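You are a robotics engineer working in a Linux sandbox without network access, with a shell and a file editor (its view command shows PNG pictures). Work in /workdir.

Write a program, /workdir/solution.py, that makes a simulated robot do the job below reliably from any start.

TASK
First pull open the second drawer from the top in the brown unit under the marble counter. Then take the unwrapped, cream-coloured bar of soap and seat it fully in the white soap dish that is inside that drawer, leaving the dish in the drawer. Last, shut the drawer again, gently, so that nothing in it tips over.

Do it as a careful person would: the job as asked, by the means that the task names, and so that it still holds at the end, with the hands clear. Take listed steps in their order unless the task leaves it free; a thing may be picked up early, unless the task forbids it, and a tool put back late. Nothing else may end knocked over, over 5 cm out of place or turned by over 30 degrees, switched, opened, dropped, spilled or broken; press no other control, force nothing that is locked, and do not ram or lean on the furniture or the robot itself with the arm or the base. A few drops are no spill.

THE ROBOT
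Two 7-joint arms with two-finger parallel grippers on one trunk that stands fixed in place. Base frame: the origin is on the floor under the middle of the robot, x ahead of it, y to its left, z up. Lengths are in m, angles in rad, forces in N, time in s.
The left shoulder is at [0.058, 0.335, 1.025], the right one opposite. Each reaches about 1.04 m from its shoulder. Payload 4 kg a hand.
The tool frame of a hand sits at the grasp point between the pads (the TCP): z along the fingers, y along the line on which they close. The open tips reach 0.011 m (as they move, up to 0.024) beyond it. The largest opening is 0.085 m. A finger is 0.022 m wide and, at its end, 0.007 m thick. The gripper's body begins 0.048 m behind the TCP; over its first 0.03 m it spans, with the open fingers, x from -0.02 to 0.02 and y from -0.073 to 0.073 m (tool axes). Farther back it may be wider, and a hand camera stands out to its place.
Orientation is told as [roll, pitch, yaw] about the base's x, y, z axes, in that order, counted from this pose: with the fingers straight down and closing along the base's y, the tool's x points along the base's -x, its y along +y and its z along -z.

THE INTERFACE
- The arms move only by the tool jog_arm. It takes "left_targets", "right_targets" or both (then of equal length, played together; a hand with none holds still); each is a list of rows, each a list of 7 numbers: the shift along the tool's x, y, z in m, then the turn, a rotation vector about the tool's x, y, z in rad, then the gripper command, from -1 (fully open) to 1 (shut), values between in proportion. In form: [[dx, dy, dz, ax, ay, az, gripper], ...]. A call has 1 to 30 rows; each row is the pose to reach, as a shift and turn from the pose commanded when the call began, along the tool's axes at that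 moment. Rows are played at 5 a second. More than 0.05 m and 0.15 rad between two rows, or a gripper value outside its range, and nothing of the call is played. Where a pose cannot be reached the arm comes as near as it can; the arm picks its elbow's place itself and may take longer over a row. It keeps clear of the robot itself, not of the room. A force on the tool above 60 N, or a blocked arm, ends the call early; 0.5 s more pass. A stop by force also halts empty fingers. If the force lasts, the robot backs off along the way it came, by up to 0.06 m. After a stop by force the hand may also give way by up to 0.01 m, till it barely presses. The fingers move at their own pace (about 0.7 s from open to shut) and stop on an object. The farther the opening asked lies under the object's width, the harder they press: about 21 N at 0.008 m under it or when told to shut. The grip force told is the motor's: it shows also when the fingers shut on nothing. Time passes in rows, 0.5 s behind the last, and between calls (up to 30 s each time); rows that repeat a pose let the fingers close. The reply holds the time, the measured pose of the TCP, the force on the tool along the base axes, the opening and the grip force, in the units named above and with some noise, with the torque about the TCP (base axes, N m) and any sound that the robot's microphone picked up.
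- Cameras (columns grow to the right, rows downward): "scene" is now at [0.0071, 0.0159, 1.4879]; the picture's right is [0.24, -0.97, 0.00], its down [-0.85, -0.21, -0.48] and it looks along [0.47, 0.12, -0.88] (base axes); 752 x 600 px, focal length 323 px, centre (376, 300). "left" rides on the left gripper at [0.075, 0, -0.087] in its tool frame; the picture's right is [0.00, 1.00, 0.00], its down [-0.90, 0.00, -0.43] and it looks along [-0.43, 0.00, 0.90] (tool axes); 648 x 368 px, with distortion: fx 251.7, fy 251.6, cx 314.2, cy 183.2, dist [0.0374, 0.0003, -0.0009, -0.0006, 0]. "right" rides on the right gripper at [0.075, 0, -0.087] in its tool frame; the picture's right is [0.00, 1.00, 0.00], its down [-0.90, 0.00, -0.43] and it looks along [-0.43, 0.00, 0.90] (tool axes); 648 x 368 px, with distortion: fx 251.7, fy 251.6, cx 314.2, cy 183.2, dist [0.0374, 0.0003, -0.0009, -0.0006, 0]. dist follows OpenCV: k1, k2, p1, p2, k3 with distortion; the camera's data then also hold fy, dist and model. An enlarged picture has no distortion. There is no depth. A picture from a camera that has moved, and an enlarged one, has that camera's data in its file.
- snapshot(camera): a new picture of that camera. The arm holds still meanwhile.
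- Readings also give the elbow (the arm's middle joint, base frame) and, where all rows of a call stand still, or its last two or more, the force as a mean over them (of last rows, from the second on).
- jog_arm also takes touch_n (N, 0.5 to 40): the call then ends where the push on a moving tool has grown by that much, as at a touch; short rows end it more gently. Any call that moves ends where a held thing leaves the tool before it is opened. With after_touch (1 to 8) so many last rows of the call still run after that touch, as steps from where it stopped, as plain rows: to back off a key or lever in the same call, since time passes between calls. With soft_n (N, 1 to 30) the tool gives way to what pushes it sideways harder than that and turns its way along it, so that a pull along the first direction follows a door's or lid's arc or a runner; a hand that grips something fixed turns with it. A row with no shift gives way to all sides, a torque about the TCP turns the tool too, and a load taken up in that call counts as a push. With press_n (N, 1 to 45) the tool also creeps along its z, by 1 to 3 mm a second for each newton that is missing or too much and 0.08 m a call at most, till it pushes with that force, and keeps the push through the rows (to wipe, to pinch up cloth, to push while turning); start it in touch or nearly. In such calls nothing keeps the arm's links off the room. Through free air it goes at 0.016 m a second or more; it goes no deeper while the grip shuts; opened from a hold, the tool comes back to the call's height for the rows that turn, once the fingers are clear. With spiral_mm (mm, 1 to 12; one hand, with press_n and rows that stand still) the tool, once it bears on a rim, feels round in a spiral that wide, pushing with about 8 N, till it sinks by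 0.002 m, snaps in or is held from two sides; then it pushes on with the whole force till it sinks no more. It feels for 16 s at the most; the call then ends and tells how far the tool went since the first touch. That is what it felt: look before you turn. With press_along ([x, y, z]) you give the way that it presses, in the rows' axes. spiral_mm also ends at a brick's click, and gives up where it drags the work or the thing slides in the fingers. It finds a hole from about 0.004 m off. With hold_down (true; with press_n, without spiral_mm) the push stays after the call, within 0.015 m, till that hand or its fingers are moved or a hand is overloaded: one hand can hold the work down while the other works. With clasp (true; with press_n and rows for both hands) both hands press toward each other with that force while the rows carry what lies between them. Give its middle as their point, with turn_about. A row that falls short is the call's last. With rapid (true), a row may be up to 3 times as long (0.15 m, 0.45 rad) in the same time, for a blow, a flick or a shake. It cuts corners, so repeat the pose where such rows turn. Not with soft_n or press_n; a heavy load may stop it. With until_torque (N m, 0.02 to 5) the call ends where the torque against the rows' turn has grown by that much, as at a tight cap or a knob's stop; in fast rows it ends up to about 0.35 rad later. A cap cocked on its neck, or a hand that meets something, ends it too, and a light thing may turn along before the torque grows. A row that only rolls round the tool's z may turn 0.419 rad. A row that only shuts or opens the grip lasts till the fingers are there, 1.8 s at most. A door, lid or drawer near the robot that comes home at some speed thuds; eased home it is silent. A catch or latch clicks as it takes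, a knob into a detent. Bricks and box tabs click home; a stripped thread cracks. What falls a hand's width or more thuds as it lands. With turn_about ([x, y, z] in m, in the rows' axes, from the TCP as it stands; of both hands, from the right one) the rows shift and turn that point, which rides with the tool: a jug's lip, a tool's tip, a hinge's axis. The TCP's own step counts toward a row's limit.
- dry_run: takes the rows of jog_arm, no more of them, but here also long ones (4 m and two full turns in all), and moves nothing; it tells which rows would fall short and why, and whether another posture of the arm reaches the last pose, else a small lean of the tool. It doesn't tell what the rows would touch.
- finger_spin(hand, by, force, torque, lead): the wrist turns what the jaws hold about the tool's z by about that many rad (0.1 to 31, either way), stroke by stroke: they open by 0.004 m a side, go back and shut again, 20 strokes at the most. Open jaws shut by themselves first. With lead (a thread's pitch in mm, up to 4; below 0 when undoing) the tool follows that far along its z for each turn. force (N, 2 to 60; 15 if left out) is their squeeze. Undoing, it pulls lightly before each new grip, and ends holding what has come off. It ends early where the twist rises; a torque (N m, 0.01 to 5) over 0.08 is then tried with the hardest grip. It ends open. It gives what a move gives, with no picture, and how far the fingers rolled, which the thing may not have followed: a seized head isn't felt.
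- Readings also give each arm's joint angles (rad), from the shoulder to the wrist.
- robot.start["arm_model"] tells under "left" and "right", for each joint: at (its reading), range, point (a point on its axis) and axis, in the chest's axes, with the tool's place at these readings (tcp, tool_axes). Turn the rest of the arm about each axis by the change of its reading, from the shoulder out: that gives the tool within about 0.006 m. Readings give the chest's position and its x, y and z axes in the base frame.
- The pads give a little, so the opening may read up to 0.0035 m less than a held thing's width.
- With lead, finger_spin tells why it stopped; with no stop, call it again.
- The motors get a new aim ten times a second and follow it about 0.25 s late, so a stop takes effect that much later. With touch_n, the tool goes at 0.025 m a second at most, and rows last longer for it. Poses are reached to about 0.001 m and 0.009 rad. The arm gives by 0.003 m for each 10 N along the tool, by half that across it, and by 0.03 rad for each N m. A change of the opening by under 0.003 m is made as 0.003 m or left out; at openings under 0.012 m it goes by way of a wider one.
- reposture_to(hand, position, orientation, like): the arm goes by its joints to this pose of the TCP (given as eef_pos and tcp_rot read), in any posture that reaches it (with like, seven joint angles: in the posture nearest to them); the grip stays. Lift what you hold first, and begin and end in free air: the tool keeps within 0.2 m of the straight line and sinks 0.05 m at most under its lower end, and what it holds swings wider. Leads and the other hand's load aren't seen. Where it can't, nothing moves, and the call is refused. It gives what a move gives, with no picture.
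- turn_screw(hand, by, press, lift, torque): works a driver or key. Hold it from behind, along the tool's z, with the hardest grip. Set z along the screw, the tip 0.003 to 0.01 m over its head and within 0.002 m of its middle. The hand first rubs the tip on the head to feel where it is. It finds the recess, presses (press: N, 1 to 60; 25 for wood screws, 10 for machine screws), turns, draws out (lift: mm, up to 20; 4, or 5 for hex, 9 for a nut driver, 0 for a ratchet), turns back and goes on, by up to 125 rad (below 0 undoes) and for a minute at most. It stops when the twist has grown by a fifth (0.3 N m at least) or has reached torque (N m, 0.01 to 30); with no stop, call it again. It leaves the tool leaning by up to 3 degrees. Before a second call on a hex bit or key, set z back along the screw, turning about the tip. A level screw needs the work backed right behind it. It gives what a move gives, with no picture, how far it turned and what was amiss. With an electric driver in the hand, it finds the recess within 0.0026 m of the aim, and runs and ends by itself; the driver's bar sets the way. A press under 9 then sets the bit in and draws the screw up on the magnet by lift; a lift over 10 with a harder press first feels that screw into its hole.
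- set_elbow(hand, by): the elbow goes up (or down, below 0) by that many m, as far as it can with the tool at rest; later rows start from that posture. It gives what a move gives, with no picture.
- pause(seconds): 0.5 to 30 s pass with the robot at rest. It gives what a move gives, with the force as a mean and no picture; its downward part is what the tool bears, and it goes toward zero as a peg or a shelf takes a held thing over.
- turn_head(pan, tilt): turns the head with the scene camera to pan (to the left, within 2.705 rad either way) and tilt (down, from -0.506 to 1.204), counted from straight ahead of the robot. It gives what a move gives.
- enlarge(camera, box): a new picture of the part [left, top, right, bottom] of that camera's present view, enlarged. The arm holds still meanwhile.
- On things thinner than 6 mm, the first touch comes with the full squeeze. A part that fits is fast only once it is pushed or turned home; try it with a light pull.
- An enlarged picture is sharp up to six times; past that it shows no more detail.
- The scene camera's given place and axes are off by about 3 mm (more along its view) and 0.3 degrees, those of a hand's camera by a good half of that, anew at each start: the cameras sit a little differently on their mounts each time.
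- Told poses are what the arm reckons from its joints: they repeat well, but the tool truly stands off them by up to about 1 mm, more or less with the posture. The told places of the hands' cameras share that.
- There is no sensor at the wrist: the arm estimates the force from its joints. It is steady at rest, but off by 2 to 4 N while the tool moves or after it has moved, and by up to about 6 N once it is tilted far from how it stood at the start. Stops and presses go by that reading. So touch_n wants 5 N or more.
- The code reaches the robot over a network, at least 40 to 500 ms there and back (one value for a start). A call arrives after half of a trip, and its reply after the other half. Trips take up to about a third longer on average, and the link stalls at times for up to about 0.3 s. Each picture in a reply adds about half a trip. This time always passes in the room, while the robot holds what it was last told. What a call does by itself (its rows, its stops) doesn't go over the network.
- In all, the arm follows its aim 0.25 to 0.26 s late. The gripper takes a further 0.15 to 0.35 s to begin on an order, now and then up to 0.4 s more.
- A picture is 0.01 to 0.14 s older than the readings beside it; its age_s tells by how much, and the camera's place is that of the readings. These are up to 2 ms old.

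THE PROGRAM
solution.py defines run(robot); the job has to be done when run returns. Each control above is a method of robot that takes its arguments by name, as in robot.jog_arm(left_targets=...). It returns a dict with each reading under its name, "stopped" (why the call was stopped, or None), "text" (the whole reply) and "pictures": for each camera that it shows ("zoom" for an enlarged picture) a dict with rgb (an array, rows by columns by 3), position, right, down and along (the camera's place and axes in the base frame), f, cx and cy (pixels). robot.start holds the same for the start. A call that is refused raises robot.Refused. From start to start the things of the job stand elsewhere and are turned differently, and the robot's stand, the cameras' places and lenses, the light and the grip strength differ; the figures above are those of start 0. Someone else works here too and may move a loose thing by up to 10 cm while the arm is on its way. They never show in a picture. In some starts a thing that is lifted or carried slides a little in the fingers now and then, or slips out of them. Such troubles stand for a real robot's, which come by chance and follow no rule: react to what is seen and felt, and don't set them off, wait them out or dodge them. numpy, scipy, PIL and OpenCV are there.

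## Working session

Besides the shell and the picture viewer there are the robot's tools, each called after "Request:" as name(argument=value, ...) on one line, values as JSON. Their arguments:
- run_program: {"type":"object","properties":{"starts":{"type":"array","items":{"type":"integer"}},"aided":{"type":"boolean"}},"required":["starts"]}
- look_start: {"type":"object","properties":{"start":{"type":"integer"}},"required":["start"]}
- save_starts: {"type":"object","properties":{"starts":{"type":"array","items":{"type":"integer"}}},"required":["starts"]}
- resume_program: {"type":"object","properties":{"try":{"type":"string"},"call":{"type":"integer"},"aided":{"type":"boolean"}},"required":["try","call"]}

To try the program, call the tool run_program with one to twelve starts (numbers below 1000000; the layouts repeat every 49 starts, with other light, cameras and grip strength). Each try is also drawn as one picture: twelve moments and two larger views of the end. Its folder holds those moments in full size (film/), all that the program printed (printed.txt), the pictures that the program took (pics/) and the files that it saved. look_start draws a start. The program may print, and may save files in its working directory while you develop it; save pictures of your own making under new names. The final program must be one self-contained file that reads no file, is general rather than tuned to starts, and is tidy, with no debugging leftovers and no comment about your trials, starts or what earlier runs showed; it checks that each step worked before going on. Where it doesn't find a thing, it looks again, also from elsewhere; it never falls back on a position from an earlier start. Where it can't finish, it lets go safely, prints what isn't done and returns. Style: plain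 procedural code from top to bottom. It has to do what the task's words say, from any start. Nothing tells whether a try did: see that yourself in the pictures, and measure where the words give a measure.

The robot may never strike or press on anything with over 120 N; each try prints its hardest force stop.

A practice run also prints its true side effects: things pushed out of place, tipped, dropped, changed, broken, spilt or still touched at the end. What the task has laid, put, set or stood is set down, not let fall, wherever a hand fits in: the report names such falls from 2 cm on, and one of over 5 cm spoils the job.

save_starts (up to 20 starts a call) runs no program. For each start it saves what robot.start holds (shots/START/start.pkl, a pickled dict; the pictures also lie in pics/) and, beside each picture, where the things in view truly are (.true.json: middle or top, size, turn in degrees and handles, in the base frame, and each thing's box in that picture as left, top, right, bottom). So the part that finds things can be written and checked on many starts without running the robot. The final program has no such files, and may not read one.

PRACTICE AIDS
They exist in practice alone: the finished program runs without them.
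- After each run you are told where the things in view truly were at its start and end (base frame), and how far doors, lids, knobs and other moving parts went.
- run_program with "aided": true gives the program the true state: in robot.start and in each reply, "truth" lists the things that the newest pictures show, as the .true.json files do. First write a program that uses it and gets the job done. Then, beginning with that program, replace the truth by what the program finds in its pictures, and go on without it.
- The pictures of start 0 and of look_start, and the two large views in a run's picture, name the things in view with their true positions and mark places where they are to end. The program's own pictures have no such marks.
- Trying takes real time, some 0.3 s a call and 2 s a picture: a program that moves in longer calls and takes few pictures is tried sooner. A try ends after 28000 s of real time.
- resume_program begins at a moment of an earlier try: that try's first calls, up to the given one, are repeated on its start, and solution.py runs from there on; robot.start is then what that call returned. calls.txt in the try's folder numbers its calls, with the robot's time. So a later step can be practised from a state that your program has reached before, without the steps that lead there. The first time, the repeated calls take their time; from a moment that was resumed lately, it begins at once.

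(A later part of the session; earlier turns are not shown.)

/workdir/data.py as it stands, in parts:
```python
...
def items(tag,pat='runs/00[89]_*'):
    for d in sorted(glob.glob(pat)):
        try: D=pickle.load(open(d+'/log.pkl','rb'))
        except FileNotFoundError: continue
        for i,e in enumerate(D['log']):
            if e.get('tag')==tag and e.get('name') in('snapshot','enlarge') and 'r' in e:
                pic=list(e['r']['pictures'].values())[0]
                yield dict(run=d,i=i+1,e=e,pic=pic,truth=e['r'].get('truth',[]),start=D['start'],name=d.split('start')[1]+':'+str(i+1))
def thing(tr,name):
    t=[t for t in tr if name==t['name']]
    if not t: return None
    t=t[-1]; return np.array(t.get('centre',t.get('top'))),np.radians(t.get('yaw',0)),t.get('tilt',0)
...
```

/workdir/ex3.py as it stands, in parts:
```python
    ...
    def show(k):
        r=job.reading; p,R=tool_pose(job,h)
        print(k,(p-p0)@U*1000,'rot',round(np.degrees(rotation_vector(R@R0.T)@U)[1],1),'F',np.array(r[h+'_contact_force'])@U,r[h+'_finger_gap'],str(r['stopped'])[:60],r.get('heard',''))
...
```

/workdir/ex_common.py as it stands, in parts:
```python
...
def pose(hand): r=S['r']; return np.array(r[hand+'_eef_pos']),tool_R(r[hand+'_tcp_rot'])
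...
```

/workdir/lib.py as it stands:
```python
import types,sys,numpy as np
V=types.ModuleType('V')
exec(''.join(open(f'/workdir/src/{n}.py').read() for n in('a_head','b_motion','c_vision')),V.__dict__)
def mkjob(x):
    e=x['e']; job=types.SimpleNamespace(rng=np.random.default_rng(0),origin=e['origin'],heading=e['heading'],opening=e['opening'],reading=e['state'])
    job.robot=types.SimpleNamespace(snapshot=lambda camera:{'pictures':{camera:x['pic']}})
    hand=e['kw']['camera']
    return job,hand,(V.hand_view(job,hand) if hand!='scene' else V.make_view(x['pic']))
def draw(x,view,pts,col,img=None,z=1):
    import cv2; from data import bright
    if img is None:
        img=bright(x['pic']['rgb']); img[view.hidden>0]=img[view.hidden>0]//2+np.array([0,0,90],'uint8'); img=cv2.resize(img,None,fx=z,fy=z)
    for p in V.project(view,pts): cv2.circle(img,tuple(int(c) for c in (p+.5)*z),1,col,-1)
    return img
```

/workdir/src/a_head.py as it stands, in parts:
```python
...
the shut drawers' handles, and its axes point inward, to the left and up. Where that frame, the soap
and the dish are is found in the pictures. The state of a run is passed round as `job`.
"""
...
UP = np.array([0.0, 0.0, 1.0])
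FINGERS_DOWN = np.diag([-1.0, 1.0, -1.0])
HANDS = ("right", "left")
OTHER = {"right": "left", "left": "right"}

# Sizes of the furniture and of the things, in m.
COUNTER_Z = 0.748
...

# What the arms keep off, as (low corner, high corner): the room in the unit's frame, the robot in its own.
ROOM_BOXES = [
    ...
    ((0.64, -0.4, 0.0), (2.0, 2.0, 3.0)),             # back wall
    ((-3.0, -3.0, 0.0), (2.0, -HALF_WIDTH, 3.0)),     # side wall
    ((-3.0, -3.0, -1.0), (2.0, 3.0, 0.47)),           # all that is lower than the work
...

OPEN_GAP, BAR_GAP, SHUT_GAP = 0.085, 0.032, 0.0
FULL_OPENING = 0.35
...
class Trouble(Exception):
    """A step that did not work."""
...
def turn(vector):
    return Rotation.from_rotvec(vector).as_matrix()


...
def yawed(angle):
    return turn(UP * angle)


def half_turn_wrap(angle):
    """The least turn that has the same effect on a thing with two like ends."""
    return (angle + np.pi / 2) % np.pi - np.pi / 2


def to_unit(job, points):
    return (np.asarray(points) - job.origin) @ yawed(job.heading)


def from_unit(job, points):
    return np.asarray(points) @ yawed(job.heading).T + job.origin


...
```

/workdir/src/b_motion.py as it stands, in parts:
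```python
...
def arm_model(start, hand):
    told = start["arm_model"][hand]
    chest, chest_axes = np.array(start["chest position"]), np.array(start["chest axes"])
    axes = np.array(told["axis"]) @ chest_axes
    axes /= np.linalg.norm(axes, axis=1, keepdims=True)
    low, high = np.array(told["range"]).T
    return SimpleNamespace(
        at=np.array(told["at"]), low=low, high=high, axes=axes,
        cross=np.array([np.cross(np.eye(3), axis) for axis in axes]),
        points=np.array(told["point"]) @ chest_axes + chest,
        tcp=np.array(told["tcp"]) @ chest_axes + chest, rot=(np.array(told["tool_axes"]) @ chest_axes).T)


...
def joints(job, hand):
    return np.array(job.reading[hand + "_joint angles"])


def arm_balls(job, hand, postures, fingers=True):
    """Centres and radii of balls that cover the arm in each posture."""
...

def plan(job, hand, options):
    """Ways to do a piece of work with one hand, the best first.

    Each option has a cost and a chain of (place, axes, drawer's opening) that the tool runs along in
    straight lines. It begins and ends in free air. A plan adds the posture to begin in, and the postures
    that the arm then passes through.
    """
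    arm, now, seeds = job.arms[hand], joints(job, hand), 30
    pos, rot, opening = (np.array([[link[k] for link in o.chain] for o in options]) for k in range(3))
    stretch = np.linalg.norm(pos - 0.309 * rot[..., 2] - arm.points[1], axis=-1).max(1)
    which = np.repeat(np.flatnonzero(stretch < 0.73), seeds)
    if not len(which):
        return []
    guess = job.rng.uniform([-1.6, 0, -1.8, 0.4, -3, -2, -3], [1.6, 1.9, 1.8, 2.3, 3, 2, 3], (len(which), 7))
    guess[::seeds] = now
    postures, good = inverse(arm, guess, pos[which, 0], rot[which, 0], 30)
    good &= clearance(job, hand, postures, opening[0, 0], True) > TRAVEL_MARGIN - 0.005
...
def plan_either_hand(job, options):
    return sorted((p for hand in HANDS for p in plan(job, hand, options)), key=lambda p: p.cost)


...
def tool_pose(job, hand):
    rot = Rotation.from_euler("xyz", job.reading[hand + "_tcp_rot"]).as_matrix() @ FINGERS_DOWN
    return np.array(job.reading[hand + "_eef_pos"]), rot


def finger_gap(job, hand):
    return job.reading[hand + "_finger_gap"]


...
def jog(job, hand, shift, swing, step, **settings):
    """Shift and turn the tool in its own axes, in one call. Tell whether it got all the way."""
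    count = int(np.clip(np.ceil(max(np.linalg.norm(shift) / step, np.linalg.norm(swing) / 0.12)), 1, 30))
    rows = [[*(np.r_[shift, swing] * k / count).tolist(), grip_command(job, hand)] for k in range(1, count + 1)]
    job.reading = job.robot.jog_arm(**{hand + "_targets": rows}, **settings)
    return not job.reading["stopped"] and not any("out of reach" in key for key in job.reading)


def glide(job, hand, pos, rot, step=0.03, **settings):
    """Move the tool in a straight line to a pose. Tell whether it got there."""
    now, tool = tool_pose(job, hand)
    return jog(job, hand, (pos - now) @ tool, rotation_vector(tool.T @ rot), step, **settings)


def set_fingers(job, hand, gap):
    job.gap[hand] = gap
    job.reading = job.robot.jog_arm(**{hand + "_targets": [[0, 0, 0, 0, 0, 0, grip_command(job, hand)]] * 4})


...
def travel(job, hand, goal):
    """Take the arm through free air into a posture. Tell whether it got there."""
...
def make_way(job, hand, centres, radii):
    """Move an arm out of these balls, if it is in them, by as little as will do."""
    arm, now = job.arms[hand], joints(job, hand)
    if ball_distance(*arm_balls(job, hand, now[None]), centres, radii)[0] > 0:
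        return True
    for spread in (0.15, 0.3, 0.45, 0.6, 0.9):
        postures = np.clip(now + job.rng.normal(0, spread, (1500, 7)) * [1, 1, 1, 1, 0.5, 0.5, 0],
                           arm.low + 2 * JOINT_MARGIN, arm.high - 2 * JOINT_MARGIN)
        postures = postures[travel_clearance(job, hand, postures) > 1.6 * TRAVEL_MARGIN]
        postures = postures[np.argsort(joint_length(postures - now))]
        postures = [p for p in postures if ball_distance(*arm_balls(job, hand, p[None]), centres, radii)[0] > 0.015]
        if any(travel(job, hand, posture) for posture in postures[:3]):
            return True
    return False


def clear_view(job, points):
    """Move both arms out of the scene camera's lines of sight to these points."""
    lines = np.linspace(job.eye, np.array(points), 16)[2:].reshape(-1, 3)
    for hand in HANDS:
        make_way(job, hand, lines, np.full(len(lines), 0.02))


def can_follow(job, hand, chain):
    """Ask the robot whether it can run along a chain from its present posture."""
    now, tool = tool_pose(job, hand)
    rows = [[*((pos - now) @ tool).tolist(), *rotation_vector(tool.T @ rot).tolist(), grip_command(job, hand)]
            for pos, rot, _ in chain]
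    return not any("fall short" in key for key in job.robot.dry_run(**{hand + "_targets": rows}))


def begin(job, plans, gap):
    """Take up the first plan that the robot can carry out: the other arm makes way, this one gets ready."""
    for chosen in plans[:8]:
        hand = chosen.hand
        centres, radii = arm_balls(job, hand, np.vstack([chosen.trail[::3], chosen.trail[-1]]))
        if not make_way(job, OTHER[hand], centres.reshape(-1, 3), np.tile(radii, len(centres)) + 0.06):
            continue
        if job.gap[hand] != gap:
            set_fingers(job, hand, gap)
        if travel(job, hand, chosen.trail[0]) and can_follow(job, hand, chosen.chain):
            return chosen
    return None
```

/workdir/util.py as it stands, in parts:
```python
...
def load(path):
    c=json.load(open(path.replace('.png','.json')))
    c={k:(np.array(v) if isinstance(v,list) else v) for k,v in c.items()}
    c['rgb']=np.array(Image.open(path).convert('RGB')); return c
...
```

```bash
cd /workdir && python3 - <<'EOF'
s=open('src/a_head.py').read()
a=s.index('# Sizes of the furniture'); b=s.index('# What the arms keep off')
s=s[:a]+'''# Sizes of the furniture and of the things, in m. An edge is told as (inward, height).
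COUNTER_Z = 0.748
BAR_HEIGHTS = (0.667, 0.552, 0.437, 0.325)
BAR_Z = BAR_HEIGHTS[1]
BAR_LENGTH, BAR_RADIUS = 0.205, 0.006
FRONT_SETBACK, FRONT_MIDDLE, HALF_WIDTH = 0.033, 0.046, 0.31
DRAWER_FLOOR_Z, DRAWER_TOP_Z = 0.53, 0.608
COUNTER_EDGE, FRONT_TOP_EDGE, FRONT_LOW_EDGE = (-0.007, 0.737), (0.055, DRAWER_TOP_Z), (0.036, 0.497)
SOAP_SIZE, SOAP_ROUNDING = np.array([0.087, 0.057, 0.03]), (0.62, 0.55)
DISH_SIZE, DISH_CORNER, RIM_WIDTH = np.array([0.125, 0.09]), 0.026, 0.003
SEAT_Z, RIM_Z = 0.54, 0.553

# How much lighter, bluer and redder the soap is than what lies round it, and how much that may vary.
TINT_ON_COUNTER = np.array([(0.15, 0.15, -0.035), (0.45, 0.07, 0.045)])
TINT_IN_DRAWER = np.array([(0.3, -0.08, 0.015), (0.3, 0.055, 0.045)])

'''+s[b:]
s=s.replace("((-3.0, -3.0, 0.0), (2.0, -HALF_WIDTH, 3.0)),     # side wall","((-3.0, -3.0, 0.0), (2.0, -0.303, 3.0)),          # side wall")
s=s.replace("OPEN_GAP, BAR_GAP, SHUT_GAP = 0.085, 0.032, 0.0","OPEN_GAP, NARROW_GAP, FRONT_GAP, BAR_GAP, SHUT_GAP = 0.085, 0.069, 0.042, 0.032, 0.0\nGRIP_BACKSET = 0.014")
open('src/a_head.py','w').write(s)

s=open('src/b_motion.py').read()
s=s.replace("def plan(job, hand, options):","def plan(job, hand, options, seeds=30):")
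s=s.replace("    arm, now, seeds = job.arms[hand], joints(job, hand), 30\n","    arm, now = job.arms[hand], joints(job, hand)\n")
s=s.replace("    that the arm then passes through.\n","    that the arm then passes through. The first of the seed postures is the present one.\n")
s=s.replace("np.linspace(job.eye, np.array(points), 16)","np.linspace(job.scene.eye, np.array(points), 16)")
a=s.index('def begin(')
s=s[:a]+'''def begin(job, plans):
    """Take up the first plan that the robot can carry out: the other arm makes way, this one gets ready."""
    for chosen in plans[:8]:
        hand = chosen.hand
        centres, radii = arm_balls(job, hand, np.vstack([chosen.trail[::3], chosen.trail[-1]]))
        if not make_way(job, OTHER[hand], centres.reshape(-1, 3), np.tile(radii, len(centres)) + 0.06):
            continue
        if job.gap[hand] != chosen.gap:
            set_fingers(job, hand, chosen.gap)
        if travel(job, hand, chosen.trail[0]) and can_follow(job, hand, chosen.chain):
            return chosen
    return None


'''
open('src/b_motion.py','w').write(s)
EOF
cat > src/c_vision.py <<'EOF'
# ---------------------------------------------------------------- pictures

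def make_view(picture):
    """A picture as logarithmic lightness, blueness and redness, so that contrasts don't depend on the light."""
    red, green, blue = np.log(picture["rgb"].astype(np.float32) + 4).transpose(2, 0, 1)
    return SimpleNamespace(
        colour=np.dstack([(red + green + blue) / 3, blue - (red + green) / 2, red - green]),
        hidden=np.zeros(red.shape, np.uint8), eye=np.array(picture["position"]),
        axes=np.column_stack([picture["right"], picture["down"], picture["along"]]),
        focal=np.array([picture["f"], picture.get("fy", picture["f"])]),
        centre=np.array([picture["cx"], picture["cy"]]), dist=picture.get("dist", np.zeros(5)))


def project(view, points):
    x, y, depth = np.moveaxis((points - view.eye) @ view.axes, -1, 0)
    x, y = (np.clip(c / np.maximum(depth, 1e-3), -3, 3) for c in (x, y))
    k1, k2, p1, p2, k3 = view.dist
    r2 = x * x + y * y
    radial = 1 + r2 * (k1 + r2 * (k2 + r2 * k3))
    return np.stack([x * radial + 2 * p1 * x * y + p2 * (r2 + 2 * x * x),
                     y * radial + 2 * p2 * x * y + p1 * (r2 + 2 * y * y)], -1) * view.focal + view.centre


def smoothed(view, near, blur):
    """The view blurred by so many metres as seen at a place; what is hidden has no value."""
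    sigma = blur * view.focal[0] / np.linalg.norm(near - view.eye)
    image = cv2.GaussianBlur(view.colour, (0, 0), max(sigma, 0.5))
    image[view.hidden > 0] = np.nan
    return image


def sample(view, image, points):
    return cv2.remap(image, project(view, points).astype(np.float32), None, cv2.INTER_LINEAR,
                     borderValue=(np.nan,) * 3)


def hide(view, points):
    cv2.fillConvexPoly(view.hidden, cv2.convexHull(np.int32(np.round(project(view, points)))), 1)


def hand_view(job, hand):
    """A new picture from a hand's camera, with the fingers masked out."""
    view = make_view(job.robot.snapshot(camera=hand)["pictures"][hand])
    pos, rot = tool_pose(job, hand)
    y = finger_gap(job, hand) / 2
    tip = 0.026 - 6.5 * y * y
    for side in (1, -1):
        pad = [(x, side * (y + dy), z) for x in (-0.012, 0.012) for dy, z in ((0, tip), (0.009, tip), (0, tip - 0.04))]
        links = [(x, side * dy, z) for x in (-0.015, 0.018) for dy, z in (
            (y - 0.002, tip - 0.038), (y + 0.022, tip - 0.036), (0.06 + y / 3, -0.062), (y / 2, -0.055))]
        for part in (pad, links):
            hide(view, pos + np.array(part) @ rot.T)
    hide(view, pos + np.array([(x, y, -0.046) for x in (-0.02, 0.018) for y in (-0.03, 0.03)]) @ rot.T)
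    return view


def turn_head(job, pan, tilt):
    job.reading = job.robot.turn_head(pan=float(pan), tilt=float(np.clip(tilt, 0, 1.2)))
    job.scene = make_view(job.robot.snapshot(camera="scene")["pictures"]["scene"])


def scene_view(job, points):
    """A new picture from the head, enlarged round these places, with the arms masked out."""
    size = job.scene.hidden.shape[::-1]
    pixels = project(job.scene, points)
    if pixels.min() < 0 or (pixels > size).any():
        ahead = points.mean(0) - job.scene.eye
        turn_head(job, np.arctan2(ahead[1], ahead[0]), np.arctan2(-ahead[2], np.hypot(*ahead[:2])))
        pixels = project(job.scene, points)
    box = np.clip([pixels.min(0) - 15, pixels.max(0) + 15], 0, size).astype(int).ravel()
    view = make_view(job.robot.enlarge(camera="scene", box=box.tolist())["pictures"]["zoom"])
    ring = turn(np.outer(np.linspace(0, 2 * np.pi, 16), view.axes[:, 2])) @ view.axes[:, 0]
    for hand in HANDS:
        (centres,), radii = arm_balls(job, hand, joints(job, hand)[None])
        for centre, radius in zip(centres, radii):
            hide(view, centre + radius * ring)
    return view


def views_of(job, area, height):
    """Views of a level area, one after the other: from the head, with the arms out of the way, from a hand."""
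    spots = from_unit(job, list(product(np.linspace(*area[:2], 3), np.linspace(*area[2:], 5), [height])))
    yield scene_view(job, spots)
    for part in (spots[[5, 6, 7, 2, 11]], spots[[7, 8, 9, 3, 13]]):
        clear_view(job, part)
        yield scene_view(job, spots)
    for spot in spots[[6, 8]]:
        above = np.r_[spot[:2], max(height, COUNTER_Z - 0.1) + 0.2]
        options = [SimpleNamespace(chain=[(above, yawed(yaw) @ FINGERS_DOWN, job.opening)], gap=OPEN_GAP, cost=0)
                   for yaw in np.linspace(0, 2 * np.pi, 6, endpoint=False)]
        chosen = begin(job, plan_either_hand(job, options))
        if chosen:
            yield hand_view(job, chosen.hand)


# ---------------------------------------------------------------- shapes and fitting them to pictures
#
# A shape gives, for an eye's place in the thing's own frame, pairs of points just inside and just outside
# its outlines. Its judge turns the colour steps over those pairs into marks of at most 1.

def round_outline(corners, count):
    """Evenly spaced points on a closed line."""
    closed = np.vstack([corners, corners[:1]])
    run = np.r_[0, np.cumsum(np.linalg.norm(np.diff(closed, axis=0), axis=1))]
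    at = np.linspace(0, run[-1], count, endpoint=False)
    return np.column_stack([np.interp(at, run, column) for column in closed.T])


def soap_surface():
    def power(values, exponent):
        return np.sign(values) * np.abs(values) ** exponent

    around, above = np.meshgrid(np.linspace(0, 2 * np.pi, 64, endpoint=False), np.linspace(-1.5, 1.5, 17))
    girth = power(np.cos(above), SOAP_ROUNDING[1])
    surface = np.dstack([girth * power(np.cos(around), SOAP_ROUNDING[0]),
                         girth * power(np.sin(around), SOAP_ROUNDING[0]), power(np.sin(above), SOAP_ROUNDING[1])])
    return surface.reshape(-1, 3) * SOAP_SIZE / 2


def soap_shape(eye, width):
    surface, sight = soap_surface(), -eye / np.linalg.norm(eye)
    across = np.linalg.svd(sight[None])[2][1:]
    flat = (surface - eye) @ across.T / ((surface - eye) @ sight)[:, None]
    outline = round_outline(surface[cv2.convexHull(np.float32(flat), returnPoints=False)[:, 0]], 64)
    outward = np.cross(np.roll(outline, 1, 0) - np.roll(outline, -1, 0), outline - eye)
    outward *= (np.sign((outward * outline).sum(1)) / np.linalg.norm(outward, axis=1))[:, None]
    return outline - width * outward, outline + width * outward


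def judge_soap(step):
    """Soap differs from what lies behind it in lightness or in hue, but only mildly."""
    light, blue = step[..., 0], step[..., 1]
    return np.tanh(np.hypot(np.maximum(light, -0.5 * light) / 0.15, blue / 0.07)) / (1 + (light / 1.2) ** 2 + blue ** 2)


def dish_shape(eye, width):
    angles = np.linspace(0, 2 * np.pi, 64, endpoint=False) + np.pi / 64
    round_about = np.column_stack([np.cos(angles), np.sin(angles)])
    corners = np.sign(round_about) * (DISH_SIZE / 2 - DISH_CORNER) + (DISH_CORNER - RIM_WIDTH / 2) * round_about
    rim = round_outline(np.column_stack([corners, np.zeros(64)]), 60)
    outward = np.cross(np.roll(rim, -1, 0) - np.roll(rim, 1, 0), UP)
    outward *= (max(width, 0.0015) + RIM_WIDTH / 2) / np.linalg.norm(outward, axis=1, keepdims=True)
    return np.vstack([rim, rim[::2]]), np.vstack([rim + outward, (rim - outward)[::2]])


def judge_dish(step):
    """The dish's rim is lighter than what lies on either side of it."""
    return np.tanh(step[..., 0] / 0.12)


def edge_pairs(eye, width, inward, height, length, light_side):
    """Pairs across an edge that runs along the unit; it is lighter above (1) or below (-1) as the eye sees it."""
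    middle = np.array([inward, 0, height - BAR_Z])
    across = np.cross(middle - eye, [0, 1, 0])
    across *= light_side * width / np.linalg.norm(across)
    line = middle + np.outer(np.linspace(-0.5, 0.5, int(length / 0.012)) * length, [0, 1, 0])
    return np.array([line + across, line - across])


def bar_pairs(eye, width, height):
    """Pairs across the two sides and the two ends of a handle."""
    pairs = []
    for side in (1, -1):
        rim = edge_pairs(eye, BAR_RADIUS, 0, height, 0.9 * BAR_LENGTH, side)
        pairs.append(rim[0] + np.multiply.outer([-1, 1], rim[0] - rim[1]) * width / (2 * BAR_RADIUS))
        end = np.linspace(rim[0, 0], rim[1, 0], 6)[1:-1] * [1, 0, 1]
        pairs.append([end + [0, side * (BAR_LENGTH / 2 + out), 0] for out in (-2 * width, 2 * width)])
    return np.concatenate(pairs, 1)


def handles_shape(eye, width):
    return np.concatenate([bar_pairs(eye, width, height) for height in BAR_HEIGHTS], 1)


def counter_shape(eye, width):
    return edge_pairs(eye, width, *COUNTER_EDGE, 1.7 * HALF_WIDTH, 1)


def open_front_shape(eye, width):
    return np.concatenate([bar_pairs(eye, width, BAR_Z), edge_pairs(eye, width, *FRONT_TOP_EDGE, HALF_WIDTH, 1),
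                           edge_pairs(eye, width, *FRONT_LOW_EDGE, HALF_WIDTH, -1)], 1)


def judge_furniture(step):
    """Handles and surroundings are mostly lighter than the brown wood."""
    return np.tanh(np.maximum(step[..., 0], -0.5 * step[..., 0]) / 0.5)


def fit(job, view, shape, judge, pos, rot, play):
    """Move a shape, by about play (three shifts and three turns in its own axes), to where it fits a view best."""
    pixel = np.linalg.norm(pos - view.eye) / view.focal[0]
    for k, width in enumerate(np.maximum([0.0025, 0.0015, 0.001, 0.0007], 1.4 * pixel)):
        image = smoothed(view, pos, 0.5 * width)
        trials = job.rng.uniform(-1, 1, (1200 if k == 0 else 400, 6)) * play * 0.35 ** k
        trials[0] = 0
        places, turns = pos + trials[:, :3] @ rot.T, rot @ turn(trials[:, 3:])
        inner, outer = (sample(view, image, places[:, None] + points @ turns.transpose(0, 2, 1))
                        for points in shape((view.eye - pos) @ rot, width))
        marks = judge(inner - outer)
        seen = np.isfinite(marks).mean(1)
        scores = np.nan_to_num(marks).mean(1) / np.maximum(seen, 0.2)
        best = np.argmax(scores * (0.8 + 0.2 * seen))
        pos, rot = places[best], turns[best]
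    return SimpleNamespace(pos=pos, rot=rot, yaw=np.arctan2(rot[1, 0], rot[0, 0]), score=scores[best], seen=seen[best])


def peaks(scores, apart, count):
    """Indices of the highest values of a stack of maps, each some cells away from the others."""
    best, found = scores.max(0), []
    for _ in range(count):
        row, column = np.unravel_index(np.argmax(best), best.shape)
        found.append((scores[:, row, column].argmax(), row, column))
        best[max(row - apart, 0):row + apart, max(column - apart, 0):column + apart] = -np.inf
    return found


def search(job, view, shape, judge, area, height, count):
    """Fit a level shape wherever it may lie in an area (inward from, to, left from, to) of the unit's frame."""
    cell, border = 0.003, 28
    inward, left = (np.arange(low - border * cell, high + border * cell, cell) for low, high in (area[:2], area[2:]))
    grid = from_unit(job, np.stack(np.meshgrid(inward, left, [height], indexing="ij"), -1)[:, :, 0])
    middle = grid.mean((0, 1))
    image = sample(view, smoothed(view, middle, 0.0015), grid)
    sight = (view.eye - middle) @ yawed(job.heading)
    rows, columns = len(inward) - 2 * border, len(left) - 2 * border
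    yaws = np.linspace(0, np.pi, 30, endpoint=False)
    scores = np.zeros((len(yaws), rows, columns), np.float32)
    for score, yaw in zip(scores, yaws):
        pairs = np.array(shape(sight @ yawed(yaw), cell))[:, ::2] @ yawed(yaw).T
        cells = np.round((pairs[..., :2] - pairs[..., 2:] * sight[:2] / sight[2]) / cell).astype(int)
        for (a, b), (c, d) in zip(*np.clip(cells + border, 0, 2 * border)):
            score += np.fmax(judge(image[a:a + rows, b:b + columns] - image[c:c + rows, d:d + columns]), 0)
    return [fit(job, view, shape, judge, grid[row + border, column + border], yawed(job.heading + yaws[k]),
                [0.006, 0.006, 0, 0, 0, 0.12]) for k, row, column in peaks(scores, 5, count)]


# ---------------------------------------------------------------- finding things

def likely_handles(view):
    """Likely (place of the second handle, heading) of four light bars, one above the other, in a view."""
    image, cell = smoothed(view, view.eye + view.axes[:, 2], 0.002), 0.004
    headings, maps, grids = np.radians(np.arange(-100, 101, 2.5)), [], []
    inward, left = np.meshgrid(np.arange(0.25, 1.1, cell), np.arange(-0.9, 0.9, 2.5 * cell), indexing="ij")
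    for heading in headings:
        grids.append(np.dstack([inward, left, 0 * left]) @ yawed(heading).T)
        bars = []
        for height in BAR_HEIGHTS:
            level = sample(view, image, grids[-1] + height * UP)[..., 0]
            ridge = level - np.maximum(np.roll(level, 4, 0), np.roll(level, -4, 0))
            ridge = np.nan_to_num(np.tanh(ridge / 0.25))
            bars.append(1.5 * cv2.blur(ridge, (20, 1)) - 0.5 * cv2.blur(np.maximum(ridge, 0), (30, 1)))
        maps.append(np.mean(bars, 0) + 0.5 * np.min(bars, 0))
    return [(grids[k][row, column] + BAR_Z * UP, headings[k]) for k, row, column in peaks(np.array(maps), 8, 4)]


def spot_unit(job):
    """Place the unit's frame by its handles and the counter's edge in the head's picture. Tell whether they show."""
    handles = max((fit(job, job.scene, handles_shape, judge_furniture, pos, yawed(heading), [0.008, 0.02, 0, 0, 0, 0.05])
                   for pos, heading in likely_handles(job.scene)), key=lambda found: found.score * found.seen)
    edge = fit(job, job.scene, counter_shape, lambda step: np.tanh(step[..., 0]), handles.pos, handles.rot,
               [0.012, 0, 0, 0, 0, 0.04])
    job.origin, job.heading = handles.pos * [1, 1, 0], edge.yaw
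    return handles.score * handles.seen > 0.65 and edge.score > 0.35


def find_unit(job):
    if spot_unit(job):
        return
    for hand in HANDS:
        pos, rot = tool_pose(job, hand)
        glide(job, hand, pos + 0.15 * UP, rot, touch_n=12)
    for pan in (0.0, -0.5, 0.5, -1.0, 1.0):
        turn_head(job, pan, 1.0)
        if spot_unit(job):
            return
    raise Trouble("the drawer unit was not found")


def see_handle(job, hand):
    """Correct the unit's place, or else the drawer's opening, with a hand's camera. Tell whether the handle shows."""
    view, rot = hand_view(job, hand), yawed(job.heading)
    pos = from_unit(job, [-job.opening, 0, BAR_Z])
    if job.opening == 0:
        found = fit(job, view, handles_shape, judge_furniture, pos, rot, [0.02, 0.02, 0, 0, 0, 0])
        if found.score > 0.3:
            job.origin = found.pos * [1, 1, 0]
        return found.score > 0.3
    near, far = (fit(job, view, open_front_shape, judge_furniture, pos, rot, [play, 0, 0, 0, 0, 0])
                 for play in (0.005, 0.08))
    if far.score > near.score + 0.15:
        job.opening = max(-to_unit(job, far.pos)[0], 0.0)
    return far.score > 0.3


def drawer_area(job):
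    return 0.08 - job.opening, max(-0.03, 0.15 - job.opening), -0.26, 0.26


def area_round(job, pos, reach):
    inward, left, _ = to_unit(job, pos)
    return inward - reach, inward + reach, left - reach, left + reach


def spot_dish(job, view):
    found = max(search(job, view, dish_shape, judge_dish, drawer_area(job), RIM_Z, 6),
                key=lambda found: found.score * found.seen ** 0.5)
    return found if found.score * found.seen ** 0.5 > 0.4 else None


def find_dish(job):
    for view in views_of(job, drawer_area(job), RIM_Z):
        dish = spot_dish(job, view)
        if dish:
            return dish
    raise Trouble("the soap dish was not found")


def soap_likeness(view, found):
    """How well a fitted outline holds a plain thing of the soap's colour, from 0 to 1."""
    image = smoothed(view, found.pos, 0.0015)
    edge, around = soap_shape((view.eye - found.pos) @ found.rot, 0.012)
    inside, around = (sample(view, image, (found.pos + points @ found.rot.T)[None])[0]
                      for points in (np.vstack([edge * share for share in (1.3, 1, 0.6, 0.2)]), around))
    inside, around = inside[np.isfinite(inside[:, 0])], around[np.isfinite(around[:, 0])]
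    if min(len(inside), len(around)) < 20:
        return 0.0
    tint, spread = TINT_ON_COUNTER if found.pos[2] > COUNTER_Z else TINT_IN_DRAWER
    misfit = np.r_[(np.median(inside, 0) - np.median(around, 0) - tint) / spread, inside[:, 1:].std(0).sum() / 0.12]
    return found.score * found.seen ** 2 * np.exp(-misfit @ misfit / 2)


def spot_soap(job, view, area, height):
    found = max(search(job, view, soap_shape, judge_soap, area, height, 12), key=lambda found: soap_likeness(view, found))
    return found if soap_likeness(view, found) > 0.3 else None


def find_soap(job):
    """Look for the soap on the counter and in the open drawer by turns."""
    places = [(area, floor + SOAP_SIZE[2] / 2, views_of(job, area, floor))
              for area, floor in (((0.0, 0.42, -0.26, 0.55), COUNTER_Z), (drawer_area(job), SEAT_Z))]
    for area, height, views in places * 5:
        view = next(views, None)
        soap = view and spot_soap(job, view, area, height)
        if soap:
            return soap
    raise Trouble("the soap was not found")


def see_load(job, hand, view, tilt):
    """Where the held soap's centre shows in the tool's axes. The soap is then masked out of the view."""
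    pos, rot = tool_pose(job, hand)
    level = rot @ soap_grip(np.zeros(3), 0, tilt)[1].T
    found = fit(job, view, soap_shape, judge_soap, pos + GRIP_BACKSET * rot[:, 2], level, [0.014, 0.004, 0, 0, 0, 0])
    hide(view, found.pos + 1.08 * soap_surface() @ found.rot.T)
    return (found.pos - pos) @ rot


def see_seated(job, hand):
    """Tell whether the hand's camera shows the soap lying square in the middle of the dish."""
    view = hand_view(job, hand)
    dish = spot_dish(job, view)
    soap = dish and spot_soap(job, view, area_round(job, dish.pos, 0.03), SEAT_Z + SOAP_SIZE[2] / 2)
    if not soap:
        return False
    along, across, _ = np.abs((soap.pos - dish.pos) @ dish.rot)
    return along < 0.01 and across < 0.007 and abs(half_turn_wrap(soap.yaw - dish.yaw)) < 0.2


EOF
cat > src/d_task.py <<'EOF'
# ---------------------------------------------------------------- the drawer

def drawer_grip(job, opening, pitch, lean, camera_side):
    """Poses in free air, just off the grip and in it, for a hand that points down by pitch and aside by lean.

    The hand takes the handle, or, if it points straight down, the top of the drawer's front.
    """
    inward, left, _ = yawed(job.heading).T
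    z, x = inward * np.cos(pitch) - UP * np.sin(pitch), camera_side * left
    rot = np.column_stack([x, np.cross(z, x), z]) @ turn([0, lean, 0])
    held = from_unit(job, [-opening, 0, BAR_Z]) - 0.006 * z
    if pitch > 1.5:
        held = from_unit(job, [FRONT_MIDDLE - opening, 0, DRAWER_TOP_Z + 0.011])
    off = held - 0.03 * z
    free = off + (0.08 * UP if pitch > 0.9 else -0.07 * z)
    return [(pos, rot, opening) for pos in (free, off, held)]


def plan_stroke(job, goal):
    """Plans for sliding the drawer as far toward the goal as one grip allows."""
    grips = [*product(np.radians([35, 55, 65]), np.radians([0, -25, 25]), (1, -1)), *product([np.pi / 2], [0], (1, -1))]
    for end in np.linspace(goal, job.opening, int(abs(goal - job.opening) / 0.025) + 2)[:-1]:
        options = [SimpleNamespace(chain=drawer_grip(job, job.opening, *grip) + drawer_grip(job, end, *grip)[::-1],
                                   gap=FRONT_GAP if grip[0] > 1.5 else BAR_GAP, grip=grip, end=end,
                                   cost=abs(grip[1]) + 3 * (grip[0] - 0.6) ** 2)
                   for grip in grips if grip[0] < 0.9 or min(end, job.opening) > 0.06]
        plans = plan_either_hand(job, options)
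        if plans:
            return plans
    return []


def holding_drawer(job, hand):
    return BAR_RADIUS < finger_gap(job, hand) < 0.024


def slide_held_drawer(job, hand, end):
    """Slide the gripped drawer to an opening: slowly, and slower still near its catch.

    While the catch is pulled free the hand also bears down, so that the handle stays deep between the pads.
    """
    inward = yawed(job.heading)[:, 0]
    shut_at = tool_pose(job, hand)[0] @ inward + job.opening
    aim = job.opening
    stops = np.arange(0.035, FULL_OPENING, 0.1)
    stops = sorted(stops[(stops > min(aim, end) + 0.005) & (stops < max(aim, end) - 0.005)], reverse=bool(end < aim))
    for stop in [*stops, end]:
        rot, settings = tool_pose(job, hand)[1], {}
        near_catch = max(aim, stop) < 0.045
        if near_catch and stop > aim:
            job.pulls += 1
            settings = {"press_n": min(6 + 7 * job.pulls, 28), "press_along": (-UP @ rot).tolist()}
        went = jog(job, hand, (aim - stop) * inward @ rot, np.zeros(3), 0.002 if near_catch else 0.007, **settings)
        if not holding_drawer(job, hand):
            job.opening = job.opening if stop < aim or job.opening > 0.045 else 0.0
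            return False
        aim, job.opening = stop, shut_at - tool_pose(job, hand)[0] @ inward
        if not went:
            return False
    return True


def press_home(job, hand):
    """Ease the gripped drawer against its stop. Tell whether it was felt where it should be, or the catch was heard."""
    inward = yawed(job.heading)[:, 0]
    before, heard = tool_pose(job, hand)[0], str(job.reading.get("heard"))
    jog(job, hand, 0.02 * inward @ tool_pose(job, hand)[1], np.zeros(3), 0.001, touch_n=14)
    job.opening -= (tool_pose(job, hand)[0] - before) @ inward
    clicked = "click" in heard + str(job.reading.get("heard"))
    return bool(job.reading["stopped"]) and (clicked or job.opening < 0.004)


def stroke(job, goal):
    """Grip the drawer, slide it toward an opening and let go. Tell whether it got all the way there."""
    chosen = begin(job, plan_stroke(job, goal))
    if chosen is None or not see_handle(job, chosen.hand):
        return False
    hand = chosen.hand
    free, off, held = drawer_grip(job, job.opening, *chosen.grip)
    worked = (glide(job, hand, *free[:2]) and glide(job, hand, *off[:2], step=0.015)
              and glide(job, hand, *held[:2], step=0.005, touch_n=10))
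    if worked:
        set_fingers(job, hand, SHUT_GAP)
        worked = holding_drawer(job, hand) and slide_held_drawer(job, hand, chosen.end)
        if worked and chosen.end == 0:
            worked = press_home(job, hand)
        set_fingers(job, hand, chosen.gap)
    glide(job, hand, tool_pose(job, hand)[0] + off[0] - held[0], off[1], step=0.01)
    glide(job, hand, tool_pose(job, hand)[0] + free[0] - off[0], free[1], step=0.02)
    return worked and chosen.end == goal


def open_drawer(job):
    """Pull the drawer out as far as it can come and still keep off the robot's column."""
    find_unit(job)
    inward, left, _ = to_unit(job, np.zeros(3))
    beside = max(abs(left) - HALF_WIDTH, 0)
    goal = min(FULL_OPENING, -inward - np.sqrt(max(0.16 ** 2 - beside ** 2, 0)))
    for _ in range(7):
        stroke(job, goal)
        if job.opening > goal - 0.02:
            return
    if job.opening < 0.25:
        raise Trouble("the drawer could not be pulled open")


def shut_drawer(job):
    if not any(stroke(job, 0.0) for _ in range(7)):
        raise Trouble("the drawer could not be pushed home")


# ---------------------------------------------------------------- the soap

def soap_grip(centre, yaw, tilt):
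    """Tool pose with the pads on the long sides of a level bar of soap; tilt leans the hand along the bar."""
    rot = yawed(yaw) @ turn([0, tilt, 0]) @ FINGERS_DOWN
    return centre - GRIP_BACKSET * rot[:, 2], rot


def carry_height(pos):
    return np.r_[pos[:2], COUNTER_Z + 0.06]


def put_chain(job, centre, yaw, tilt):
    """Poses from which the camera sees past the held soap, over the place, on it and clear of it again."""
    put, rot = soap_grip(centre, yaw, tilt)
    over = carry_height(put)
    aside = max(0.015 - 0.25 * tilt, 0) if centre[2] < COUNTER_Z else 0
    return [(pos, rot, job.opening) for pos in (over + aside * yawed(yaw)[:, 0], over, put, put + 0.12 * UP)]


def pick_chain(job, centre, yaw, tilt, goal):
    """Poses over the soap, round it, lifted, and on a way to a goal pose that stays above the counter or the drawer."""
    pick, rot = soap_grip(centre, yaw, tilt)
    lifted = carry_height(pick)
    inward, left, height = to_unit(job, lifted)
    bend = (lifted + goal[0]) / 2
    if inward > 0 > to_unit(job, goal[0])[0]:
        bend = from_unit(job, [min(inward, 0.07), np.clip(left, -0.22, 0.22), height])
    ready = pick - 0.09 * rot[:, 2] if centre[2] > COUNTER_Z else pick + 0.12 * UP
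    return [(pos, axes, job.opening) for pos, axes in ((ready, rot), (pick, rot), (lifted, rot), (bend, goal[1] @ rot))]


def plan_carry(job, soap, target, tilts):
    """Plans for bringing the soap from one place and yaw to another in a single grip."""
    least = half_turn_wrap(target.yaw - soap.yaw)
    options = []
    for yaw, tilt, swing in product((soap.yaw, soap.yaw + np.pi), np.radians(tilts),
                                    (least, least - np.copysign(np.pi, least))):
        put = put_chain(job, target.pos, yaw + swing, tilt)
        options.append(SimpleNamespace(
            chain=pick_chain(job, soap.pos, yaw, tilt, (put[0][0], yawed(swing / 2))) + put, yaw=yaw, tilt=tilt,
            swing=swing, target=target, gap=OPEN_GAP if soap.pos[2] > COUNTER_Z else NARROW_GAP,
            cost=3 * abs(tilt) - tilt + 0.2 * abs(swing)))
    return plan_either_hand(job, options)


def plan_soap(job, soap, seat):
    """Plans for bringing the soap into the dish or, failing that, to a spot on the counter from where it can be."""
    upright, leaning = (0, -10, 10, -20, 20), (0, -20, 20, -35, 35, -50, 50)
    plans = plan_carry(job, soap, seat, upright)
    if plans:
        return plans
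    spots = [SimpleNamespace(pos=from_unit(job, [0.07, left, COUNTER_Z + SOAP_SIZE[2] / 2]), yaw=job.heading + yaw)
             for left, yaw in product((0.1, 0.2, 0.0, 0.3, -0.1), np.radians([0, 90, 45, -45]))]
    for onward in (upright[:1], upright):
        for spot in spots:
            plans = plan_carry(job, spot, seat, onward) and plan_carry(job, soap, spot, leaning)
            if plans:
                return plans
    return []


def seat_in(dish):
    """Where the soap's centre is, and how it is turned, when it lies in the dish."""
    return SimpleNamespace(pos=np.r_[dish.pos[:2], SEAT_Z + SOAP_SIZE[2] / 2], yaw=dish.yaw)


def moved(thing, before, shift, swing):
    return np.linalg.norm((thing.pos - before.pos)[:2]) > shift or abs(half_turn_wrap(thing.yaw - before.yaw)) > swing


def holding_soap(job, hand):
    return abs(finger_gap(job, hand) - SOAP_SIZE[1]) < 0.007


def convey(job, hand, chain, step=0.025):
    """Run along a chain with the soap. Tell whether that worked and the soap is still held."""
    return all(glide(job, hand, pos, rot, step) and holding_soap(job, hand) for pos, rot, *_ in chain)


def pick_up(job, chosen, expected):
    """Look at the soap from close by, grip it and lift it. Give the chain that was begun, or None."""
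    hand = chosen.hand
    soap = spot_soap(job, hand_view(job, hand), area_round(job, expected.pos, 0.06), expected.pos[2])
    if soap is None or moved(soap, expected, 0.03, 0.35):
        return None
    yaw = chosen.yaw + half_turn_wrap(soap.yaw - chosen.yaw)
    chain = pick_chain(job, soap.pos, yaw, chosen.tilt, (chosen.chain[4][0], yawed(chosen.swing / 2)))
    ready, pick, lifted, _ = [link[:2] for link in chain]
    glide(job, hand, (ready[0] + pick[0]) / 2, pick[1])
    glide(job, hand, *pick, step=0.008, touch_n=9)
    if np.linalg.norm(tool_pose(job, hand)[0] - pick[0]) < 0.008:
        set_fingers(job, hand, SHUT_GAP)
        if holding_soap(job, hand) and abs(see_load(job, hand, hand_view(job, hand), chosen.tilt)[0]) < 0.013:
            return chain if convey(job, hand, [lifted], step=0.012) else None
        set_fingers(job, hand, chosen.gap)
    glide(job, hand, *ready)
    return None


def lower(job, hand, pos, rot):
    """Lower the held soap till it touches, at about this pose. Tell how much higher that was."""
    if convey(job, hand, [(pos + 0.025 * UP, rot)], step=0.015):
        glide(job, hand, pos - 0.014 * UP, rot, step=0.003, touch_n=7)
    return tool_pose(job, hand)[0][2] - pos[2]


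def let_go(job, hand):
    """Open the fingers just enough, draw them up and open them wide."""
    pos, rot = tool_pose(job, hand)
    set_fingers(job, hand, SOAP_SIZE[1] + 0.007)
    glide(job, hand, pos + 0.04 * UP, rot, step=0.01)
    job.gap[hand] = OPEN_GAP
    glide(job, hand, pos + 0.12 * UP, rot)


def put_in_dish(job, chosen):
    """From above the drawer, find the dish, come down to it and set the soap in. Tell whether it was set down."""
    hand, tilt, seat, yaw = chosen.hand, chosen.tilt, chosen.target, chosen.yaw + chosen.swing
    for _ in range(4):
        if not convey(job, hand, put_chain(job, seat.pos, yaw, tilt)[:1]):
            return False
        view = hand_view(job, hand)
        see_load(job, hand, view, tilt)
        dish = spot_dish(job, view) or seat
        yaw += half_turn_wrap(dish.yaw - yaw)
        look, over, put, _ = chain = put_chain(job, seat_in(dish).pos, yaw, tilt)
        if moved(dish, seat, 0.02, 0.15) and not plan(job, hand, [SimpleNamespace(chain=chain, cost=0)], seeds=1):
            return False
        seat = seat_in(dish)
        if not convey(job, hand, [over, (put[0] + 0.08 * UP, put[1])]):
            return False
        view = hand_view(job, hand)
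        centre = see_load(job, hand, view, tilt)
        dish = fit(job, view, dish_shape, judge_dish, np.r_[seat.pos[:2], RIM_Z], yawed(yaw), [0.006, 0.006, 0, 0, 0, 0.03])
        if dish.score > 0.35:
            if lower(job, hand, seat_in(dish).pos - put[1] @ centre, put[1]) < 0.013 and holding_soap(job, hand):
                let_go(job, hand)
                return True
        if not convey(job, hand, [over]):
            return False
    return False


def carry(job, chosen, soap):
    """Pick the soap up and set it down as planned, or else back where it was. Tell whether it is in the dish."""
    hand = chosen.hand
    chain = pick_up(job, chosen, soap)
    if chain and convey(job, hand, chain[3:]):
        if chosen.target.pos[2] < COUNTER_Z:
            if put_in_dish(job, chosen):
                return see_seated(job, hand)
        elif convey(job, hand, chosen.chain[5:6]):
            lower(job, hand, *chosen.chain[6][:2])
            let_go(job, hand)
    if holding_soap(job, hand) and job.gap[hand] == SHUT_GAP:
        chain = chain or chosen.chain
        glide(job, hand, carry_height(tool_pose(job, hand)[0]), tool_pose(job, hand)[1])
        if convey(job, hand, [chain[3], chain[2]]):
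            lower(job, hand, *chain[1][:2])
    if job.gap[hand] == SHUT_GAP:
        let_go(job, hand)
    return False


def seat_soap(job):
    for _ in range(10):
        seat, soap = seat_in(find_dish(job)), find_soap(job)
        if soap.pos[2] < COUNTER_Z and moved(soap, seat, 0.07, np.pi):
            soap.pos[2] = DRAWER_FLOOR_Z + SOAP_SIZE[2] / 2
        chosen = begin(job, plan_soap(job, soap, seat))
        if chosen and carry(job, chosen, soap):
            return
    raise Trouble("the soap could not be seated in the dish")


# ---------------------------------------------------------------- the job

def run(robot):
    start = robot.start
    job = SimpleNamespace(robot=robot, reading=start, rng=np.random.default_rng(0), opening=0.0, pulls=0,
                          scene=make_view(start["pictures"]["scene"]),
                          arms={hand: arm_model(start, hand) for hand in HANDS},
                          gap={hand: OPEN_GAP for hand in HANDS})
    steps = [(open_drawer, "open the drawer"), (seat_soap, "seat the soap in the dish"), (shut_drawer, "shut the drawer")]
    for number, (step, _) in enumerate(steps):
        try:
            step(job)
        except (Trouble, robot.Refused) as trouble:
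            print(f"Stopped: {trouble}. Not done: {', '.join(name for _, name in steps[number:])}.")
            return
EOF
python3 - <<'EOF'
import numpy as np
from lib import *
for t in(-20,0,20):
    p,R=V.soap_grip(np.zeros(3),0,np.radians(t)) if hasattr(V,'soap_grip') else (None,V.turn([0,np.radians(t),0])@V.FINGERS_DOWN)
    print(t,'camera rel TCP',(R@[0.075,0,-0.087]).round(3),'R[2,0]',R[2,0].round(2))
EOF
```

```text
-20 camera rel TCP [-0.1    0.     0.056] R[2,0] -0.34
0 camera rel TCP [-0.075  0.     0.087] R[2,0] 0.0
20 camera rel TCP [-0.041  0.     0.107] R[2,0] 0.34
```

```bash
cd /workdir && sed -i 's/max(0.015 - 0.25 \* tilt, 0)/max(0.015 + 0.25 * tilt, 0)/; s/cost=3 \* abs(tilt) - tilt + /cost=3 * abs(tilt) + tilt + /' src/d_task.py && cat > src/z_dev.py <<'EOF'



import pickle as _pk, time as _tm, sys as _sys, traceback as _tb
class _Spy:
    def __init__(s,robot): s._r=robot; s.start=robot.start; s.Refused=robot.Refused; s.log=[]; s.last=robot.start; s.t=_tm.process_time(); s.truth=robot.start.get('truth') or []
    def __getattr__(s,name):
        def call(**kw):
            st=[f.name for f in _tb.extract_stack()[:-1] if f.name not in('_w','<genexpr>')]; st=st[st.index('run')+2:] if 'run' in st else st
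            f=_sys._getframe(1); job=None
            while f and job is None: job=f.f_locals.get('job'); f=f.f_back
            tag=[n for n in st if n in('see_handle','find_dish','find_soap','pick_up','put_in_dish','see_seated')]
            e=dict(name=name,kw=kw,stack='>'.join(st),cpu=_tm.process_time()-s.t,tag=tag[-1] if tag else '',origin=getattr(job,'origin',None),heading=getattr(job,'heading',None),opening=getattr(job,'opening',None),notes=[])
            s.log.append(e)
            try: r=getattr(s._r,name)(**kw)
            except s.Refused as ex: e['refused']=str(ex); raise
            finally: s.t=_tm.process_time()
            e['r']={k:v for k,v in r.items() if k!='text'}
            if 'clock' in r: s.last=r
            if r.get('pictures'): s.truth=r.get('truth') or []
            e['state']={k:v for k,v in s.last.items() if k not in('text','pictures','truth','arm_model')}
            return r
        return call
_S=[]
def _note(t):
    if _S[0].log: _S[0].log[-1]['notes'].append(t)
def _true(n):
    t=[t for t in _S[0].truth if t['name']==n]
    return (np.array(t[-1].get('centre',t[-1].get('top'))),np.radians(t[-1].get('yaw',0)),t[-1].get('tilt',0)) if t else None
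def _mm(v): return np.round(np.asarray(v,float)*1000).astype(int).tolist()
def _err(f,n):
    t=_true(n)
    if f is None: return 'none'+('' if t is None else ' (in view)')
    return f's{f.score:.2f} v{f.seen:.2f}'+('' if t is None else f' e{_mm(((f.pos-t[0])@f.rot)[:2])} {np.degrees(half_turn_wrap(f.yaw-t[1])):.0f}d')
def _wrap(name,say):
    g=globals()[name]
    def _w(*a,**k):
        r=g(*a,**k); t=say(r,*a)
        if t: _note(t)
        return r
    globals()[name]=_w
def _handle(r,job,hand):
    t=[t for t in _S[0].truth if t['name'].startswith('second') and 'handles' in t]
    return f'handle {r} o{job.opening:.3f}'+(f" e{_mm(((from_unit(job,[-job.opening,0,0])-t[0]['handles'][0])@yawed(job.heading))[:2])} {np.degrees(job.heading-np.arctan2(-t[0]['axis'][1],-t[0]['axis'][0])):.1f}d" if t else '')
def _load(r,job,hand,view,tilt):
    t=_true('bar of soap'); p,R=tool_pose(job,hand)
    return f'load {_mm(r)}'+('' if t is None else f' true {_mm((t[0]-p)@R)} tilt{t[2]}')
_wrap('spot_dish',lambda r,*a:'dish '+_err(r,'soap dish'))
_wrap('spot_soap',lambda r,job,view,*a:'soap '+_err(r,'bar of soap')+(f' L{soap_likeness(view,r):.2f}' if r else ''))
_wrap('see_handle',_handle); _wrap('see_load',_load)
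_wrap('see_seated',lambda r,*a:f'seated {r}')
_wrap('lower',lambda r,*a:f'lower {r*1000:.1f}')
_wrap('begin',lambda r,job,plans:f'NO BEGIN of {len(plans)}' if r is None else f"{r.hand[0]} "+(f'grip{np.degrees(r.grip[:2]).round().astype(int).tolist()}>{r.end:.2f}' if hasattr(r,'grip') else f"tilt{np.degrees(r.tilt):.0f}{' relay' if r.target.pos[2]>0.7 else ''}" if hasattr(r,'tilt') else 'look'))
_wrap('fit',lambda r,job,view,shape,judge,pos,rot,play:'hover '+_err(r,'soap dish') if shape is dish_shape and play[5]<0.1 else None)
_run=run
def run(robot):
    spy=_Spy(robot); _S[:]=[spy]
    try: _run(spy)
    finally: _pk.dump(dict(start=robot.start,log=spy.log),open('log.pkl','wb'))
EOF
cat > mk.sh <<'EOF'
#!/bin/bash
cd /workdir; cat src/a_head.py <(echo) src/b_motion.py src/c_vision.py src/d_task.py > final.py
cat final.py "$@" > solution.py; python3 -c "import ast;ast.parse(open('solution.py').read())"; python3 -m pyflakes solution.py 2>/dev/null
EOF
chmod +x mk.sh; ./mk.sh src/z_dev.py
cat > notes.py <<'EOF'
import pickle,sys,numpy as np
for d in sys.argv[1:]:
    try: D=pickle.load(open(d+'/log.pkl','rb'))
    except FileNotFoundError: continue
    out=[]
    for i,e in enumerate(D['log']):
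        r=e.get('r',{}); st=r.get('stopped'); n=list(e.get('notes',[]))
        if e.get('refused'): n.append('REFUSED '+e['refused'][:80])
        if st and not('as much as was asked' in st and ('lower' in e['stack'] or 'press_home' in e['stack'])): n.append('STOP '+'>'.join(e['stack'].split('>')[-3:-1])+': '+st[:90])
        n+=['?'+k[:50] for k in r if 'reach' in k and 'every row' not in k or 'fall short' in k]
        if r.get('heard') not in(None,'click'): n.append('HEARD '+r['heard'])
        if e['cpu']>4: n.append(f"cpu{e['cpu']:.0f}")
        if n: out.append(f"{i+1}:"+', '.join(n))
    print('==',d.split('/')[-1],' | '.join(out))
EOF
sed -i "s/for n in('a_head','b_motion','c_vision')/for n in('a_head','b_motion','c_vision','d_task')/" lib.py; python3 -c "import lib"
```

```text
(no output)
```

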